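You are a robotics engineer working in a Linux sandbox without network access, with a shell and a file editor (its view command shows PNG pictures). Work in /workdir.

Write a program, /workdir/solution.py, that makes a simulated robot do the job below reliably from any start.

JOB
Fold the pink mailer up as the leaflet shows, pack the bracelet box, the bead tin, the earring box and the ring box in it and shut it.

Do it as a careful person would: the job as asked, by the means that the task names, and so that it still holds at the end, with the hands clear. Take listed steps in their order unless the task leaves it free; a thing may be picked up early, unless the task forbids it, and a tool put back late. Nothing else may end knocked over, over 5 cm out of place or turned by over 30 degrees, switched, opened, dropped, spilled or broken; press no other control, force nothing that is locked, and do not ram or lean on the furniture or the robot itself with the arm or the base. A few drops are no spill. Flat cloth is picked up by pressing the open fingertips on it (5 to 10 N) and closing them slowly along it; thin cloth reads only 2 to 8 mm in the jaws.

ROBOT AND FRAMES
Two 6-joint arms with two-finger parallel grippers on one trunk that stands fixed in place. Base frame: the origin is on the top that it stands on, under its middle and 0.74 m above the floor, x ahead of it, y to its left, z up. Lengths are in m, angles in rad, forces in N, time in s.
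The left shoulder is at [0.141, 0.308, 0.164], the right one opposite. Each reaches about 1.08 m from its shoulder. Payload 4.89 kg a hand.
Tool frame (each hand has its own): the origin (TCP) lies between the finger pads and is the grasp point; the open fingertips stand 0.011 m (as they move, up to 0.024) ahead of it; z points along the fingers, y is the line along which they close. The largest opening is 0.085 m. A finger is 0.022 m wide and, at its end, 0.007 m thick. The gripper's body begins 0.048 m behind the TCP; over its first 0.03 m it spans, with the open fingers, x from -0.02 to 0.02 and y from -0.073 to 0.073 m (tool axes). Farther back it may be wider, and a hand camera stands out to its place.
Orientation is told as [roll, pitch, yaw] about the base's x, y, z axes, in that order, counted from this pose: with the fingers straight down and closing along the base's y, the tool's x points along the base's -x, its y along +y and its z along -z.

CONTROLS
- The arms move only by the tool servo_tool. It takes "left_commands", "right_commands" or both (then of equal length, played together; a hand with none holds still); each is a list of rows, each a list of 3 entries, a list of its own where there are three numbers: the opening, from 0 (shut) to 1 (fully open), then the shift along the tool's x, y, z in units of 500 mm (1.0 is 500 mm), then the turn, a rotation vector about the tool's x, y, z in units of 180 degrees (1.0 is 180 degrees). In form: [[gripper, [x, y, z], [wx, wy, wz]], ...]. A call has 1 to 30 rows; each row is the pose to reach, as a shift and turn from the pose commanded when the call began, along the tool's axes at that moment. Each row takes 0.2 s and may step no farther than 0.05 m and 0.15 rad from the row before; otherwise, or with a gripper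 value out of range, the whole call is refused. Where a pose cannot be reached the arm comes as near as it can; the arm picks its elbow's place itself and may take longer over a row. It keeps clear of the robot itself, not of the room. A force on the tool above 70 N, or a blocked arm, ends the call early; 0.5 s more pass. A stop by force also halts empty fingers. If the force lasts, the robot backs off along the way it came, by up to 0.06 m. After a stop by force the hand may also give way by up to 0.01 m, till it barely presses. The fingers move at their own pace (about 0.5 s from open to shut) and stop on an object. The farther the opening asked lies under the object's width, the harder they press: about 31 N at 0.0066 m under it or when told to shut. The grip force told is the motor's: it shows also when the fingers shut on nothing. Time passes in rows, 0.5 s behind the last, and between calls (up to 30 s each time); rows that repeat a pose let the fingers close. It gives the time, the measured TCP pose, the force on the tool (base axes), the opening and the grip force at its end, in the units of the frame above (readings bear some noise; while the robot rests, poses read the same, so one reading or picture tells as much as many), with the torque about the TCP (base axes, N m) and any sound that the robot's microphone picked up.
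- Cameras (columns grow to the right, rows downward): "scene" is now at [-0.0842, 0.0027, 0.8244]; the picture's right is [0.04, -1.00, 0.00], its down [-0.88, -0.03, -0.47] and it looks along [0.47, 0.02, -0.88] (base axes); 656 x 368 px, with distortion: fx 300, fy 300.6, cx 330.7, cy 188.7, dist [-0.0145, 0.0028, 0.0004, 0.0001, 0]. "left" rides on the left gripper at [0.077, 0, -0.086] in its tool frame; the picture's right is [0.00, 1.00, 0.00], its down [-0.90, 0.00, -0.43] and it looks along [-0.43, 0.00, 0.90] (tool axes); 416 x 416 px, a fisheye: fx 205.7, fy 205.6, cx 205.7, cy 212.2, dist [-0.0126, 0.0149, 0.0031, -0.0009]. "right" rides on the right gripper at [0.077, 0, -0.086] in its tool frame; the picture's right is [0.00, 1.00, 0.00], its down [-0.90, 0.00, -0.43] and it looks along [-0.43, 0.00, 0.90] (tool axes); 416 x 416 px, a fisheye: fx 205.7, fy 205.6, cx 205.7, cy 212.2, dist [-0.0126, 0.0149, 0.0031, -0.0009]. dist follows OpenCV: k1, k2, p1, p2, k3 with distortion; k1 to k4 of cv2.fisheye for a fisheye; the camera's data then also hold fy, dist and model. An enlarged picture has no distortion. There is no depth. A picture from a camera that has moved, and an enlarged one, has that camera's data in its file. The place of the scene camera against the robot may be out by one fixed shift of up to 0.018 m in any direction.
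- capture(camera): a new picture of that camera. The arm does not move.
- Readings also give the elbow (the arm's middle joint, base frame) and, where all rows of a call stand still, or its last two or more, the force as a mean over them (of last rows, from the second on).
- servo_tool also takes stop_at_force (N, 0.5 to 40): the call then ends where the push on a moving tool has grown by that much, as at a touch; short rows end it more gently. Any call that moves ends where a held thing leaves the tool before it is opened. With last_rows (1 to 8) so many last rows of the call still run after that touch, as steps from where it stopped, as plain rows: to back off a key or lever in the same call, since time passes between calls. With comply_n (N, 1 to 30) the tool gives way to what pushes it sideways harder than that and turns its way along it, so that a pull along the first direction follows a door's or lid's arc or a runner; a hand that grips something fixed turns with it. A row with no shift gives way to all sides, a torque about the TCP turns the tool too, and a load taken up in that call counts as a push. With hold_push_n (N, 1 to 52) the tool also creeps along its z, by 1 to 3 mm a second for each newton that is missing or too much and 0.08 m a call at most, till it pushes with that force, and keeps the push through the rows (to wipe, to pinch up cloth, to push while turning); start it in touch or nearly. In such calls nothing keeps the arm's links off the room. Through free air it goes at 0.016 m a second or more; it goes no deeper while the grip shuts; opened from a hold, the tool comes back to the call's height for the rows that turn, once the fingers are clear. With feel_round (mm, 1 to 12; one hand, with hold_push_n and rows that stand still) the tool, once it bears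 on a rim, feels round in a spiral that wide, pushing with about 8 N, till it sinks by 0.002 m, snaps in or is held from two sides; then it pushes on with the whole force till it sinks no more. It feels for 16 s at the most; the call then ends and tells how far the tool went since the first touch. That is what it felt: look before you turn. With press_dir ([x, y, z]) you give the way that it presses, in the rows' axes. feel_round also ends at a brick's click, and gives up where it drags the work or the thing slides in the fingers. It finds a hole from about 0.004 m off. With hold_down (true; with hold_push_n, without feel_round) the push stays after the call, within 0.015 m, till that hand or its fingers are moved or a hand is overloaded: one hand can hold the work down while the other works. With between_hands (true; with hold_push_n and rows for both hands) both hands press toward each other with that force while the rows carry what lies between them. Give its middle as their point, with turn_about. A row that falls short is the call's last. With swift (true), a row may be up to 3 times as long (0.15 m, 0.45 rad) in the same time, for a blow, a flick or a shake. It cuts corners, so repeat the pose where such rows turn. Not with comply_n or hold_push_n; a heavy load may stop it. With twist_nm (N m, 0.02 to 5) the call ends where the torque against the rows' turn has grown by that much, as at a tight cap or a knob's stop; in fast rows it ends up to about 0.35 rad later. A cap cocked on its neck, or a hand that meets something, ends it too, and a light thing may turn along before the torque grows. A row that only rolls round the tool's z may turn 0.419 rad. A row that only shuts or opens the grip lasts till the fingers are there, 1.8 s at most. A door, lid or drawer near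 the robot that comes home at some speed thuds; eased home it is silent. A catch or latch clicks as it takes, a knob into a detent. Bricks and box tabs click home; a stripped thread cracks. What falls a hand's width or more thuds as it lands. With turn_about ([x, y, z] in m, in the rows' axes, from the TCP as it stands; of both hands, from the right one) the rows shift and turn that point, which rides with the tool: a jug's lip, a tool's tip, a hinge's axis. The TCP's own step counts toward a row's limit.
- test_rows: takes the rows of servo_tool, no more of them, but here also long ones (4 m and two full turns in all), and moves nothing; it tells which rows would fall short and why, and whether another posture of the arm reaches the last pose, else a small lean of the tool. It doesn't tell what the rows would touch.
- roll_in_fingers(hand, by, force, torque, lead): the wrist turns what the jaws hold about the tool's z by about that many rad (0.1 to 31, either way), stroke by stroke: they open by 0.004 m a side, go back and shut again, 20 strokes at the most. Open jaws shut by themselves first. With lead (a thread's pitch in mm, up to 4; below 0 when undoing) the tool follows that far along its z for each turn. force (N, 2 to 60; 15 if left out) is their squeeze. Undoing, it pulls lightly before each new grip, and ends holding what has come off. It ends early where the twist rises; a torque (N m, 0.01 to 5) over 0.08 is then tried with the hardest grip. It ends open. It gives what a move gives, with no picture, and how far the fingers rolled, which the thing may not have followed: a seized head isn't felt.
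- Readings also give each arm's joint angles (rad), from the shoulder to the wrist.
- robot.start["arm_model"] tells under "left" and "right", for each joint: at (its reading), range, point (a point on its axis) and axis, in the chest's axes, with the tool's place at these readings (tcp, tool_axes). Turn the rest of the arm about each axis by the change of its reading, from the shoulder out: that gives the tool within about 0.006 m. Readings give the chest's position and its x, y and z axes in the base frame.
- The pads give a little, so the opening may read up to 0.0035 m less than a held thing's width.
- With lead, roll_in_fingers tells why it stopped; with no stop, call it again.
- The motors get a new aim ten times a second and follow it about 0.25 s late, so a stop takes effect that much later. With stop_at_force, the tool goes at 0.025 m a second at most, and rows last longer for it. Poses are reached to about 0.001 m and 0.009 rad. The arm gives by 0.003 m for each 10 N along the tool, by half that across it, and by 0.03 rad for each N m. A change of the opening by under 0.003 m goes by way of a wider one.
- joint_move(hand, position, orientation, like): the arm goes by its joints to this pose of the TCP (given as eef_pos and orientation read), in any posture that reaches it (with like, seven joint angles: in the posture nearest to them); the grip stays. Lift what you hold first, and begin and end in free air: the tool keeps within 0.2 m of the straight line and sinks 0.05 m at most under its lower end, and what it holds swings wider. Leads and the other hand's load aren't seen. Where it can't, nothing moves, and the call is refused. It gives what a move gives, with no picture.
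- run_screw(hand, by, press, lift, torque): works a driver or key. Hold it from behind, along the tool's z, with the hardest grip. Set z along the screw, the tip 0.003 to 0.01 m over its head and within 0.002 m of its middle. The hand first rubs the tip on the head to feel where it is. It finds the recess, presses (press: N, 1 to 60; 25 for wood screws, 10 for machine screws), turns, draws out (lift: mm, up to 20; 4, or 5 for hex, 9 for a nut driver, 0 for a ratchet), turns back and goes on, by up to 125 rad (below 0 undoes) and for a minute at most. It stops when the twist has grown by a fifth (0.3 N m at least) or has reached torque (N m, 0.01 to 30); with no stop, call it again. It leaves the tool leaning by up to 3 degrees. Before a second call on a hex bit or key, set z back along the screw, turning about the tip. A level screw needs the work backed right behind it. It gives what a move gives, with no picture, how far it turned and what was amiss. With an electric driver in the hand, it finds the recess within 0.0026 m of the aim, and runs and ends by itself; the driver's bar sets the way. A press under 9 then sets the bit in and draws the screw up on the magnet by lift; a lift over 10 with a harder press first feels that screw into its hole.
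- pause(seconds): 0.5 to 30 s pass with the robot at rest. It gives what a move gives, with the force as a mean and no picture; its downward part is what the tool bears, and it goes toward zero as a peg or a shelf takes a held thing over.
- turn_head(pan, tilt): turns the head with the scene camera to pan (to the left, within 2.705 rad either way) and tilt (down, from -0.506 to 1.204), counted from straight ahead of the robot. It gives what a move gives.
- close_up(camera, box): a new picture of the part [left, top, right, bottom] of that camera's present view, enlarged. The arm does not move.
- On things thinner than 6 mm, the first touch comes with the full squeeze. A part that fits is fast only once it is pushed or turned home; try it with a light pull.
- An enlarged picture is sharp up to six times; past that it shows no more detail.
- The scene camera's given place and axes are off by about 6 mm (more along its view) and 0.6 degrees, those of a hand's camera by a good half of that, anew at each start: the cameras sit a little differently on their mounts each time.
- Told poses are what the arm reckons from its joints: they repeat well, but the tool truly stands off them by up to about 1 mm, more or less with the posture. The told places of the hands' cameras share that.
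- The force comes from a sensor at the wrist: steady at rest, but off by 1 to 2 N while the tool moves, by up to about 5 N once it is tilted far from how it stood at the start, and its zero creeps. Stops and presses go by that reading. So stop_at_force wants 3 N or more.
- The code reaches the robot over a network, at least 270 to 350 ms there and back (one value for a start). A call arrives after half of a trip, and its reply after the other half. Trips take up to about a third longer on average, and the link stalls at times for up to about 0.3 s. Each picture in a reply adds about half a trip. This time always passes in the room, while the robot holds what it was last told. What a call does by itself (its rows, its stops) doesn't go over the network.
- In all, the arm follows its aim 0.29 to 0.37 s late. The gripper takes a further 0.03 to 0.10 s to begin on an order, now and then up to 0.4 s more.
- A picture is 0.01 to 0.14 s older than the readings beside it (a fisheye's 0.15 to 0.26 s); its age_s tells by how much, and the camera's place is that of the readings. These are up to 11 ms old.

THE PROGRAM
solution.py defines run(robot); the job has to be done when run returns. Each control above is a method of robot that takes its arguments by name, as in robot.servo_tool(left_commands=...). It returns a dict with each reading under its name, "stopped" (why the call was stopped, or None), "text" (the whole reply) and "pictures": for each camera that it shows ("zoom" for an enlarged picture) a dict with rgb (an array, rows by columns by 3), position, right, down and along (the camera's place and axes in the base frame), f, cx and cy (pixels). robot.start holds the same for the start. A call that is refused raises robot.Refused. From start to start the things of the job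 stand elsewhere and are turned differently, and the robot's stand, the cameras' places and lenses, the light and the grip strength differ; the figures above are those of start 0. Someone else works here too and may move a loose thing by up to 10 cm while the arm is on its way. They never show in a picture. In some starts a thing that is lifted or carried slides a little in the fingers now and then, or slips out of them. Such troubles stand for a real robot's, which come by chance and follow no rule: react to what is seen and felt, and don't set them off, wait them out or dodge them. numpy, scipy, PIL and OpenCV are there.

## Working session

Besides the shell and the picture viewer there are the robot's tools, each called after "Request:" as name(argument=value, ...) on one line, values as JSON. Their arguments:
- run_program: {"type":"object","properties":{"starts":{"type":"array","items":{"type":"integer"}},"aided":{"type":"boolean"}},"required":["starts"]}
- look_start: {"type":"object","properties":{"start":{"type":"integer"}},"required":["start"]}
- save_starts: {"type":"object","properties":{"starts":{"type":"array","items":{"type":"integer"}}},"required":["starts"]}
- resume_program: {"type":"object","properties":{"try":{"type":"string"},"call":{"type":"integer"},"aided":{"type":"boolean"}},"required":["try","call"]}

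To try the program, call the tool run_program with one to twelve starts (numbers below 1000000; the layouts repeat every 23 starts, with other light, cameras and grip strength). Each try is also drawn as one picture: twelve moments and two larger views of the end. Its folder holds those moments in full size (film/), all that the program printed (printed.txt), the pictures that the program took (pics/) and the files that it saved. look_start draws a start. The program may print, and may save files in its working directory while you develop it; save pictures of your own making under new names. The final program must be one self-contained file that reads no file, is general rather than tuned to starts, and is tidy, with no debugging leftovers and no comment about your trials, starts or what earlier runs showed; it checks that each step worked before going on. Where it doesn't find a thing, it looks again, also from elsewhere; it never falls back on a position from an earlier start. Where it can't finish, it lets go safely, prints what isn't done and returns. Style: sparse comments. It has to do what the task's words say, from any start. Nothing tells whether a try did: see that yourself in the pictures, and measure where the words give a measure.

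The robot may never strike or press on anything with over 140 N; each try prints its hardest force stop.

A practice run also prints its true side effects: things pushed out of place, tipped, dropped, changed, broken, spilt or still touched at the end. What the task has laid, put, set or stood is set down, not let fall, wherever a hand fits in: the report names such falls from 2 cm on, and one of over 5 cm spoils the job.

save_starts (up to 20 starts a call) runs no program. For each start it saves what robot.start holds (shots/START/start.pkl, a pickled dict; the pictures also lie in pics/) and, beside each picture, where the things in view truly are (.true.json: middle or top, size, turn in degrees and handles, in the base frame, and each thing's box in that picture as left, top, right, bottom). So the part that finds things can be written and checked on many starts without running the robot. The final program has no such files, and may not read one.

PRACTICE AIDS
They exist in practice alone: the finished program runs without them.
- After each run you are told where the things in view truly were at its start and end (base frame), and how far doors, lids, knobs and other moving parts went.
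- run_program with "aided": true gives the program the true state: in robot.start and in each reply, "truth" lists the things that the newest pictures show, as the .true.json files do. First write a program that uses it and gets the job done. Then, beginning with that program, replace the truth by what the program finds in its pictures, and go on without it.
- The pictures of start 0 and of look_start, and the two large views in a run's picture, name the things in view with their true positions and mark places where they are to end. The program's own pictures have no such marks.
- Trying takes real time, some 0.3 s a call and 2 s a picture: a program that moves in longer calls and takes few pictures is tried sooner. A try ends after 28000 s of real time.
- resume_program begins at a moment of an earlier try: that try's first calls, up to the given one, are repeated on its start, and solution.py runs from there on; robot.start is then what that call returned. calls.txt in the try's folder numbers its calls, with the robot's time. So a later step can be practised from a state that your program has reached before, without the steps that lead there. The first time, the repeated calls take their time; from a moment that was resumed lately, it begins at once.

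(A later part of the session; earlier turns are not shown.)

```bash
cd /workdir && ls && wc -l src/* dev/*
```

```text
dev
log.txt
m1.png
m2.png
pics
runs
shots
solution.py
src
start0
states.json
states.pkl
    234 src/a_geometry.py
     61 src/b_mailer.py
    151 src/c_motion.py
    198 src/d_steps.py
    175 src/e_plan.py
    166 src/h_job.py
     43 dev/base0.py
     74 dev/bot0.py
     81 dev/bot1.py
     34 dev/cal.py
     34 dev/cam.py
     34 dev/clear.py
      5 dev/d1.py
      7 dev/d2.py
      9 dev/dbg.py
     17 dev/diag.py
     23 dev/e.py
     35 dev/e12.py
      9 dev/f2.py
     37 dev/f3.py
     58 dev/fm.py
      9 dev/ik.py
     86 dev/kin.py
      1 dev/last.sh
     16 dev/lrun.py
     47 dev/lt.py
      7 dev/mk.sh
     81 dev/o1.py
     21 dev/ops.py
    131 dev/ortho.npy
     26 dev/plan.py
      2 dev/py
      6 dev/r1.py
     56 dev/r2.py
     11 dev/r3.py
      9 dev/r4.py
    217 dev/sim.py
    215 dev/sim_tabs.py
     33 dev/t1.py
     45 dev/t2.py
     15 dev/t3.py
      4 dev/v.py
     14 dev/why.py
     10 dev/world.py
     72 dev/x.py
     65 dev/x_old.py
   2684 total
```

```bash
cd /workdir && cat src/a_geometry.py src/b_mailer.py src/c_motion.py
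```

```text
"""Folds the pink mailer, packs the four things in it and shuts it. Lengths are in mm, angles in degrees."""
import functools

import cv2
import numpy as np
from scipy import ndimage, optimize, sparse
from scipy.spatial import cKDTree
from scipy.spatial.transform import Rotation

HANDS = ('left', 'right')
OTHER = {'left': 'right', 'right': 'left'}
X, Y, Z = np.eye(3)
DOWN = np.diag([-1., 1., -1.])
FLIP_Y = np.array([1., -1., 1.])


class Failed(Exception):
    """A step cannot be done."""


def sin(a):
    return np.sin(np.radians(a))


def cos(a):
    return np.cos(np.radians(a))


def atan2(y, x):
    return np.degrees(np.arctan2(y, x))


def wrap(a, period=360):
    return (a + period / 2) % period - period / 2


def about(axis, a):
    """Rotations by the angles a about the x, y or z axis."""
    i, j = (axis + 1) % 3, (axis + 2) % 3
    R = np.zeros(np.shape(a) + (3, 3))
    R[..., axis, axis] = 1
    R[..., i, i] = R[..., j, j] = cos(a)
    R[..., j, i] = sin(a)
    R[..., i, j] = -sin(a)
    return R


def rx(a):
    return about(0, a)


def ry(a):
    return about(1, a)


def rz(a):
    return about(2, a)


def rotvec(R):
    return cv2.Rodrigues(np.ascontiguousarray(R))[0].ravel()


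def tool(camera, lean=0, toward=0):
    """Fingers down, the camera toward one azimuth and the wrist leaning toward another."""
    return rz(toward) @ ry(lean) @ rz(camera - toward + 180) @ DOWN


def tip_ahead(opening):
    return np.sqrt(57.15 ** 2 - (opening / 2 - 6) ** 2) - 32.83


class Pose:
    """A hand's fingertips, axes and opening."""

    def __init__(self, tip, R, opening=0):
        self.tip, self.R, self.opening = np.asarray(tip, float), R, opening

    @property
    def tcp(self):
        return self.tip - tip_ahead(self.opening) * self.R[:, 2]

    def shifted(self, x=0, y=0, z=0):
        return Pose(self.tip + (x, y, z), self.R, self.opening)

    def at(self, z):
        return self.shifted(z=z - self.tip[2])

    def back(self, by):
        return self.shifted(*(-by * self.R[:, 2]))

    def opened(self, opening):
        return Pose(self.tip, self.R, opening)

    def mirrored(self, sx=1, sy=1):
        s = np.array([sx, sy, 1.])
        return Pose(self.tip * s, s[:, None] * self.R * (1, sx * sy, 1), self.opening)

    def placed(self, place):
        """From the frame that lies at place (x, y, yaw) to the frame around it."""
        R = rz(place[2])
        return Pose(R @ self.tip + (place[0], place[1], 0), R @ self.R, self.opening)

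    def seen_from(self, place):
        return self.shifted(-place[0], -place[1]).placed((0, 0, -place[2]))

    def toward(self, other, u):
        turn = cv2.Rodrigues(u * rotvec(self.R.T @ other.R))[0]
        return Pose(self.tip + u * (other.tip - self.tip), self.R @ turn,
                    self.opening + u * (other.opening - self.opening))


def to_base(points, place):
    return np.asarray(points, float) @ rz(place[2]).T + (place[0], place[1], 0)


def to_local(points, place):
    return (np.asarray(points, float) - (place[0], place[1], 0)) @ rz(place[2])


def line(a, b, spacing):
    a, b = np.asarray(a, float), np.asarray(b, float)
    return np.linspace(a, b, int(np.ceil(np.linalg.norm(b - a) / spacing)) + 1)


def in_steps(poses, step, turn=8):
    """The poses after the first, with more between them."""
    out = []
    for a, b in zip(poses, poses[1:]):
        angle = np.degrees(np.linalg.norm(rotvec(a.R.T @ b.R)))
        way = max(np.linalg.norm(b.tip - a.tip), np.linalg.norm(b.tcp - a.tcp) * min(1, step / 40))
        n = int(np.ceil(max(way / step, angle / turn, abs(b.opening - a.opening) / min(30, 1.5 * step), 0.5) - 1e-6))
        out += [a.toward(b, i / n) for i in range(1, n + 1)]
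    return out


# The arms. The left one mirrors the right.

ARM_BASE = np.array([60., -420., 164.])
TOOL_ZERO = np.array([[-1., 0, 0], [0, 0, 1], [0, 1, 0]])
JOINT_MIN = np.array([-170, -95, 2, -66, 15, -175])
JOINT_MAX = np.array([170, 112, 164, 273, 165, 175])


def links(hand, q):
    """Points along the arm and the axes of its links, for rows of joint angles."""
    R1 = rz(q[:, 0])
    upper, lower = (R1 @ ry(q[:, 1]))[..., 2], (R1 @ ry(q[:, 1] + q[:, 2]))[..., 2]
    R4 = R1 @ ry(q[:, 1] + q[:, 2] - q[:, 3])
    R = R4 @ rx(-q[:, 4]) @ ry(q[:, 5]) @ TOOL_ZERO
    side, cross = R1[..., 1], R4[..., 0]
    shoulder = ARM_BASE + 138 * side
    elbow = ARM_BASE + 7 * side + 425 * upper
    forearm = elbow + 392 * lower
    wrist = forearm + 127 * side + 100 * cross
    parts = [shoulder, elbow, forearm, wrist, side, upper, lower, cross]
    if hand == 'left':
        return [p * FLIP_Y for p in parts] + [FLIP_Y[:, None] * R * FLIP_Y]
    return parts + [R]


def forward(hand, q, opening):
    parts = links(hand, q)
    return [Pose(wrist + (242 + tip_ahead(w)) * R[:, 2], R, w)
            for wrist, R, w in zip(parts[3], parts[-1], np.broadcast_to(opening, len(q)))]


def inverse(hand, tcp, R):
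    """Rows of joint angles with the elbow up; nan where a pose is out of reach."""
    if hand == 'left':
        tcp, R = tcp * FLIP_Y, FLIP_Y[:, None] * R * FLIP_Y
    w = tcp - 242 * R[..., 2] - ARM_BASE
    with np.errstate(invalid='ignore'):
        out = np.sqrt(w[:, 0] ** 2 + w[:, 1] ** 2 - 134 ** 2)
        q1 = wrap(atan2(w[:, 1], w[:, 0]) - atan2(134, out))
        R = rz(-q1) @ R
        q5 = np.degrees(np.arccos(np.clip(R[:, 1, 2], -1, 1)))
        pitch = atan2(-R[:, 0, 2], -R[:, 2, 2])
        a, b = out - 100 * cos(pitch), w[:, 2] + 100 * sin(pitch)
        q3 = np.degrees(np.arccos((a * a + b * b - 425 ** 2 - 392 ** 2) / (2 * 425 * 392)))
    q2 = atan2(a, b) - atan2(392 * sin(q3), 425 + 392 * cos(q3))
    E = rx(q5) @ ry(-pitch) @ R @ TOOL_ZERO.T
    return np.stack([q1, q2, q3, q2 + q3 - pitch, q5, atan2(E[:, 0, 2], E[:, 0, 0])], -1)


def joints(hand, poses):
    return inverse(hand, np.array([p.tcp for p in poses]), np.array([p.R for p in poses]))


# Balls that fill an arm: (place along the link, radius).
SHOULDER = [(-60, 62), (-20, 62), (20, 62)]
UPPER_ARM = [(s, 52) for s in range(70, 400, 50)]
ELBOW = [(20, 57), (80, 57), (140, 57)]
FOREARM = [(s, 41) for s in range(60, 380, 40)]
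WRIST_1 = [(s, 42) for s in (-20, 15, 50, 85, 120)]
WRIST_2 = [(-122, 42), (-78, 42), (-38, 42)]
BARREL = [(s, 41) for s in (-20, 10, 45, 80, 110, 135)]
MOUNTS = [((-38, 0, -96), 22), ((80, 0, -96), 22), ((52, 0, -110), 12), ((0, 20, -65), 22), ((0, -20, -65), 22)]
FINGER = [(4, 8, 11), (5, 24, 12), (16, 46, 17)]
ARM_BALLS = SHOULDER + UPPER_ARM + ELBOW + FOREARM + WRIST_1 + WRIST_2 + BARREL
RADII = np.array([b[-1] for b in ARM_BALLS + MOUNTS] + 2 * [18] + 2 * [f[-1] for f in FINGER], float)
INBOARD = len(SHOULDER + UPPER_ARM)
OUTBOARD = len(SHOULDER + UPPER_ARM + ELBOW + FOREARM + WRIST_1)
LINKS = len(ARM_BALLS) - len(BARREL)
GRIPPER = len(ARM_BALLS) - 3
FINGERS = len(RADII) - 2 * len(FINGER)


def balls(hand, q, opening):
    shoulder, elbow, forearm, wrist, side, upper, lower, cross, R = links(hand, q)
    w = np.broadcast_to(opening, len(q))[:, None]
    along, across = R[..., 2], R[..., 1]
    tcp = wrist + 242 * along
    out = [start + s * way for group, start, way in (
        (SHOULDER, shoulder, side), (UPPER_ARM, shoulder, upper), (ELBOW, elbow, side), (FOREARM, elbow, lower),
        (WRIST_1, forearm, side), (WRIST_2, wrist, cross), (BARREL, wrist, along)) for s, _ in group]
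    out += [tcp + R @ np.array(p, float) for p, _ in MOUNTS]
    out += [tcp + s * (45 + 0.15 * w) * across - 55 * along for s in (1, -1)]
    out += [tcp + s * (w / 2 + y) * across + (tip_ahead(w) - z) * along for s in (1, -1) for y, z, _ in FINGER]
    return np.stack(out, 1)


def gaps(a, radii_a, b, radii_b):
    """For each row, the least gap between two sets of balls."""
    square = (a * a).sum(-1)[..., :, None] + (b * b).sum(-1)[..., None, :] - 2 * a @ np.swapaxes(b, -1, -2)
    return (np.sqrt(np.maximum(square, 0)) - radii_a[:, None] - radii_b).min((-1, -2))


POST = [(line((0, 0, 10), (0, 0, 40), 15), 47), (line((-50, 0, 80), (50, 0, 80), 20), 28),
        (line((20, 0, 100), (-130, 0, 800), 25), 26), (line((-100, 0, 820), (-84, 0, 824), 20), 55)]
POST_BALLS = np.vstack([p for p, _ in POST])
POST_RADII = np.concatenate([np.full(len(p), r, float) for p, r in POST])
PEDESTAL = {hand: line((60, y, 20), (60, y, 184), 45) for hand, y in zip(HANDS, (420, -420))}
PEDESTAL_RADII = np.array([75., 62, 62, 62, 62])


# The mailer, in its own frame: x to its right, y toward the lid.

def rectangle(x0, x1, y0, y1):
    return [(x0, y0), (x1, y0), (x1, y1), (x0, y1)]


def cut_blank():
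    """name: (parent, outline, a point of the crease, its direction), parents first."""
    ear = [(83.5, 57.4), (131, 57.6), (135, 62), (135, 100), (110, 114), (83.5, 116.5)]
    wing = [(78, 120), (88, 122), (97, 127), (108, 136), (120, 149), (131, 167), (131, 204.5), (78, 223)]
    tuck = [(-73, 227.6), (73, 227.6), (73, 268), (68, 279), (57, 284.6), (-57, 284.6), (-68, 279), (-73, 268)]
    notch = [(10.5 * cos(a), 10.5 * sin(a) - 117.7) for a in range(0, 181, 30)]
    front = [(-83.5, -56), (83.5, -56), (83.5, -117.7)] + notch + [(-83.5, -117.7)]
    panels = {'base': (None, rectangle(-85.8, 85.8, -56, 56), (0, 0), X),
              'front': ('base', front, (0, -56), -X),
              'back': ('base', rectangle(-83.5, 83.5, 56, 118), (0, 56), X),
              'lid': ('back', rectangle(-78, 78, 118, 227.6), (0, 118), X),
              'tuck': ('lid', tuck, (0, 227.6), X)}
    for s in (1, -1):
        for name, parent, outline, x in (
                ('front ear', 'front', [(x, -y) for x, y in ear], 83.5), ('back ear', 'back', ear, 83.5),
                ('wing', 'lid', wing, 78), ('outer', 'base', rectangle(85.8, 147.8, -56.6, 56.6), 85.8),
                ('top', ('outer', s), rectangle(147.8, 152.8, -54.5, 54.5), 147.8),
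                ('inner', ('top', s), [(152.8, -54.5), (213.7, -52), (213.7, 52), (152.8, 54.5)], 152.8)):
            panels[name, s] = (parent, [(s * x, y) for x, y in outline], (s * x, 0), -s * Y)
    return panels


PANELS = cut_blank()


def panel_frames(angles):
    frames = {None: (np.eye(3), Z * 0.9)}
    for name, (parent, _, point, axis) in PANELS.items():
        R, t = frames[parent]
        turn = cv2.Rodrigues(np.radians(angles.get(name, 0)) * axis)[0]
        point = np.append(point, 0)
        frames[name] = (R @ turn, t + R @ (point - turn @ point))
    return frames


def outlines(angles):
    frames = panel_frames(angles)
    return {name: np.array(PANELS[name][1]) @ frames[name][0][:, :2].T + frames[name][1] for name in PANELS}


def filled(outline, spacing=14):
    outline = np.array(outline, np.float32)
    rim = np.vstack([line(a, b, spacing)[:-1] for a, b in zip(outline, np.roll(outline, -1, 0))])
    grid = np.stack(np.meshgrid(*map(np.arange, outline.min(0), outline.max(0), (spacing, spacing))), -1).reshape(-1, 2)
    return np.vstack([rim] + [p for p in grid if cv2.pointPolygonTest(outline, tuple(map(float, p)), True) > 4])


PANEL_POINTS = {name: filled(panel[1]) for name, panel in PANELS.items()}


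def surface(angles):
    frames = panel_frames(angles)
    return np.vstack([points @ frames[name][0][:, :2].T + frames[name][1] for name, points in PANEL_POINTS.items()])


# Moving the arms.

def own_room(hand, q, B):
    """For each row, the room to spare against the joints' ends, the arm itself, the post and the table."""
    outer, radii = B[:, OUTBOARD - 5:], RADII[OUTBOARD - 5:]
    room = np.min([
        10 * np.minimum(q - JOINT_MIN, JOINT_MAX - q).min(1),
        gaps(outer, radii, B[:, :INBOARD], RADII[:INBOARD]) - 30,
        gaps(outer, radii, PEDESTAL[hand], PEDESTAL_RADII) - 28,
        gaps(B, RADII, POST_BALLS, POST_RADII) - 16,
        (B[:, :GRIPPER, 2] - RADII[:GRIPPER]).min(1) - 40], 0)
    return np.nan_to_num(room, nan=-999)


def room_to(tree, B, radii=RADII):
    distance = tree.query(np.nan_to_num(B), distance_upper_bound=160)[0]
    return (np.minimum(distance, 160) - radii).min(-1)


def room_between(A, B):
    """Arm against arm; two grippers may come closer than the links."""
    inner, outer = np.s_[..., :GRIPPER, :], np.s_[..., GRIPPER:, :]
    return np.minimum.reduce([gaps(A[inner], RADII[:GRIPPER], B, RADII) - 32,
                              gaps(A[outer], RADII[GRIPPER:], B[inner], RADII[:GRIPPER]) - 32,
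                              gaps(A[outer], RADII[GRIPPER:], B[outer], RADII[GRIPPER:]) - 4])


def joint_line(a, b):
    return np.linspace(a, b, int(np.ceil(np.abs((b - a) * (2, 2, 2, 1, 1, 0.7)).max() / 4)) + 2)


class Arms:
    def __init__(self, robot):
        self.robot, self.reply = robot, robot.start
        self.aim = {hand: self.pose(hand) for hand in HANDS}
        self.random = np.random.default_rng(0)

    def call(self, control, **arguments):
        reply = getattr(self.robot, control)(**arguments)
        if 'left_eef_pos' in reply:
            self.reply = reply
        return reply

    def pose(self, hand):
        R = Rotation.from_euler('xyz', self.reply[hand + '_orientation']).as_matrix() @ DOWN
        opening = np.clip(1000 * self.reply[hand + '_grip_width'], 0, 85)
        return Pose(1000 * np.array(self.reply[hand + '_eef_pos']) + tip_ahead(opening) * R[:, 2], R, opening)

    def force(self, hand):
        return np.array(self.reply[hand + '_wrist_force'])

    def balls(self, hand):
        return balls(hand, joints(hand, [self.aim[hand]]), self.aim[hand].opening)

    def play(self, paths, **options):
        """Plays rows of poses for one hand or both. Returns what the microphone and the stops told."""
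        count = max(map(len, paths.values()))
        paths = {hand: path + path[-1:] * (count - len(path)) for hand, path in paths.items()}
        text, done = '', 0
        while done < count:
            rows, first = {hand: [] for hand in paths}, done
            for i in range(first, min(count, first + 30)):
                turns = {hand: rotvec(self.aim[hand].R.T @ path[i].R) for hand, path in paths.items()}
                if max(map(np.linalg.norm, turns.values())) > 2.4:
                    break
                for hand, path in paths.items():
                    shift = self.aim[hand].R.T @ (path[i].tcp - self.aim[hand].tcp) / 500
                    grip = float(np.clip(path[i].opening / 85, 0, 1))
                    rows[hand].append([grip, shift.tolist(), (turns[hand] / np.pi).tolist()])
                done = i + 1
            reply = self.call('servo_tool', **{hand + '_commands': r for hand, r in rows.items()}, **options)
            text += reply['text']
            for hand, path in paths.items():
                self.aim[hand] = path[done - 1]
            if reply['stopped'] or 'out of reach' in reply['text']:
                meant = dict(self.aim)
                for hand in HANDS if reply['stopped'] else paths:
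                    now, opening = self.pose(hand), self.aim[hand].opening
                    self.aim[hand] = Pose(now.tcp + tip_ahead(opening) * now.R[:, 2], now.R, opening)
                if 'left the tool' in reply['text']:
                    first += int(reply['stopped'].split()[3]) - 1
                    rest = {hand: paths[hand][first:] if hand in paths else [meant[hand]] for hand in HANDS}
                    return text + self.play({hand: in_steps([self.aim[hand]] + rest[hand], 48, 8.5) for hand in HANDS})
                if reply['stopped'] and 'stop_at_force' in options:
                    break
                raise Failed('a move fell short: %s' % (reply['stopped'] or 'out of reach'))
        return text

    def move(self, hand, poses, step=40, turn=8, **options):
        return self.play({hand: in_steps([self.aim[hand]] + list(poses), step, turn)}, **options)

    def route(self, hand, goal, obstacles, other):
        """Joint angles of a free way to the goal, or None."""
        def plain_room(B, q):
            """Each ball's room, and in the last column that of the whole arm against the robot."""
            return np.column_stack([room_to(obstacles, B[..., None, :], RADII[:, None]) - 16,
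                                    np.minimum(own_room(hand, q, B), room_between(B, other) - 6)])

        def room(q):
            """What the ends lack in room is forgiven only near them."""
            B = balls(hand, q, opening)
            away = np.linalg.norm(B[:, None] - ends, axis=-1)
            away = np.concatenate([away, away.max(-1, keepdims=True)], -1)
            return (plain_room(B, q) + np.maximum(lack - 0.15 * np.maximum(away - 25, 0), 0).max(1)).min(1)

        def free(a, b):
            return room(joint_line(a, b)).min() > 0

        def length(*q):
            return sum(np.linalg.norm((b - a) * (1, 1, 1, 0.6, 0.6, 0.35)) for a, b in zip(q, q[1:]))

        start = self.aim[hand]
        opening = max(start.opening, goal.opening)
        a, b = joints(hand, [start, goal])
        ends = balls(hand, np.array([a, b]), opening)
        lack = 4 - plain_room(ends, np.array([a, b]))
        if lack[1].max() > 45:
            return None
        if free(a, b):
            return [a, b]
        above = [joints(hand, [p.at(max(z, p.tip[2])) for z in (150, 220, 300)] + [p.back(70), p.back(160)])
                 for p in (start, goal)]
        middle = np.vstack(above + [(a + b) / 2])
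        middle = middle[np.isfinite(middle).all(1)]
        for spread in (0, 12, 25, 40):
            picks = middle[self.random.integers(len(middle), size=60)]
            vias = picks + spread * self.random.normal(size=picks.shape) if spread else middle
            vias = vias[room(vias) > 0]
            firsts, lasts = [v for v in vias if free(a, v)], [v for v in vias if free(v, b)]
            ways = sorted(([a, u, v, b] for u in firsts for v in lasts), key=lambda way: length(*way))
            for way in ways[:60]:
                if free(way[1], way[2]):
                    return way
        return None

    def rows_along(self, hand, way, opening):
        q = np.vstack([np.linspace(a, b, int(np.abs(b - a).max() * 2) + 2) for a, b in zip(way, way[1:])])
        poses = forward(hand, q, np.linspace(self.aim[hand].opening, opening, len(q)))
        rows = [self.aim[hand]]
        for before, pose in zip(poses, poses[1:]):
            if np.linalg.norm(pose.tcp - rows[-1].tcp) > 48 or np.linalg.norm(rotvec(rows[-1].R.T @ pose.R)) > 0.147:
                rows.append(before)
        return rows[1:] + poses[-1:]

    def travel(self, hand, goal, obstacles):
        way = self.route(hand, goal, obstacles, self.balls(OTHER[hand]))
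        if way is not None:
            self.play({hand: self.rows_along(hand, way, goal.opening)})
        return way is not None
```

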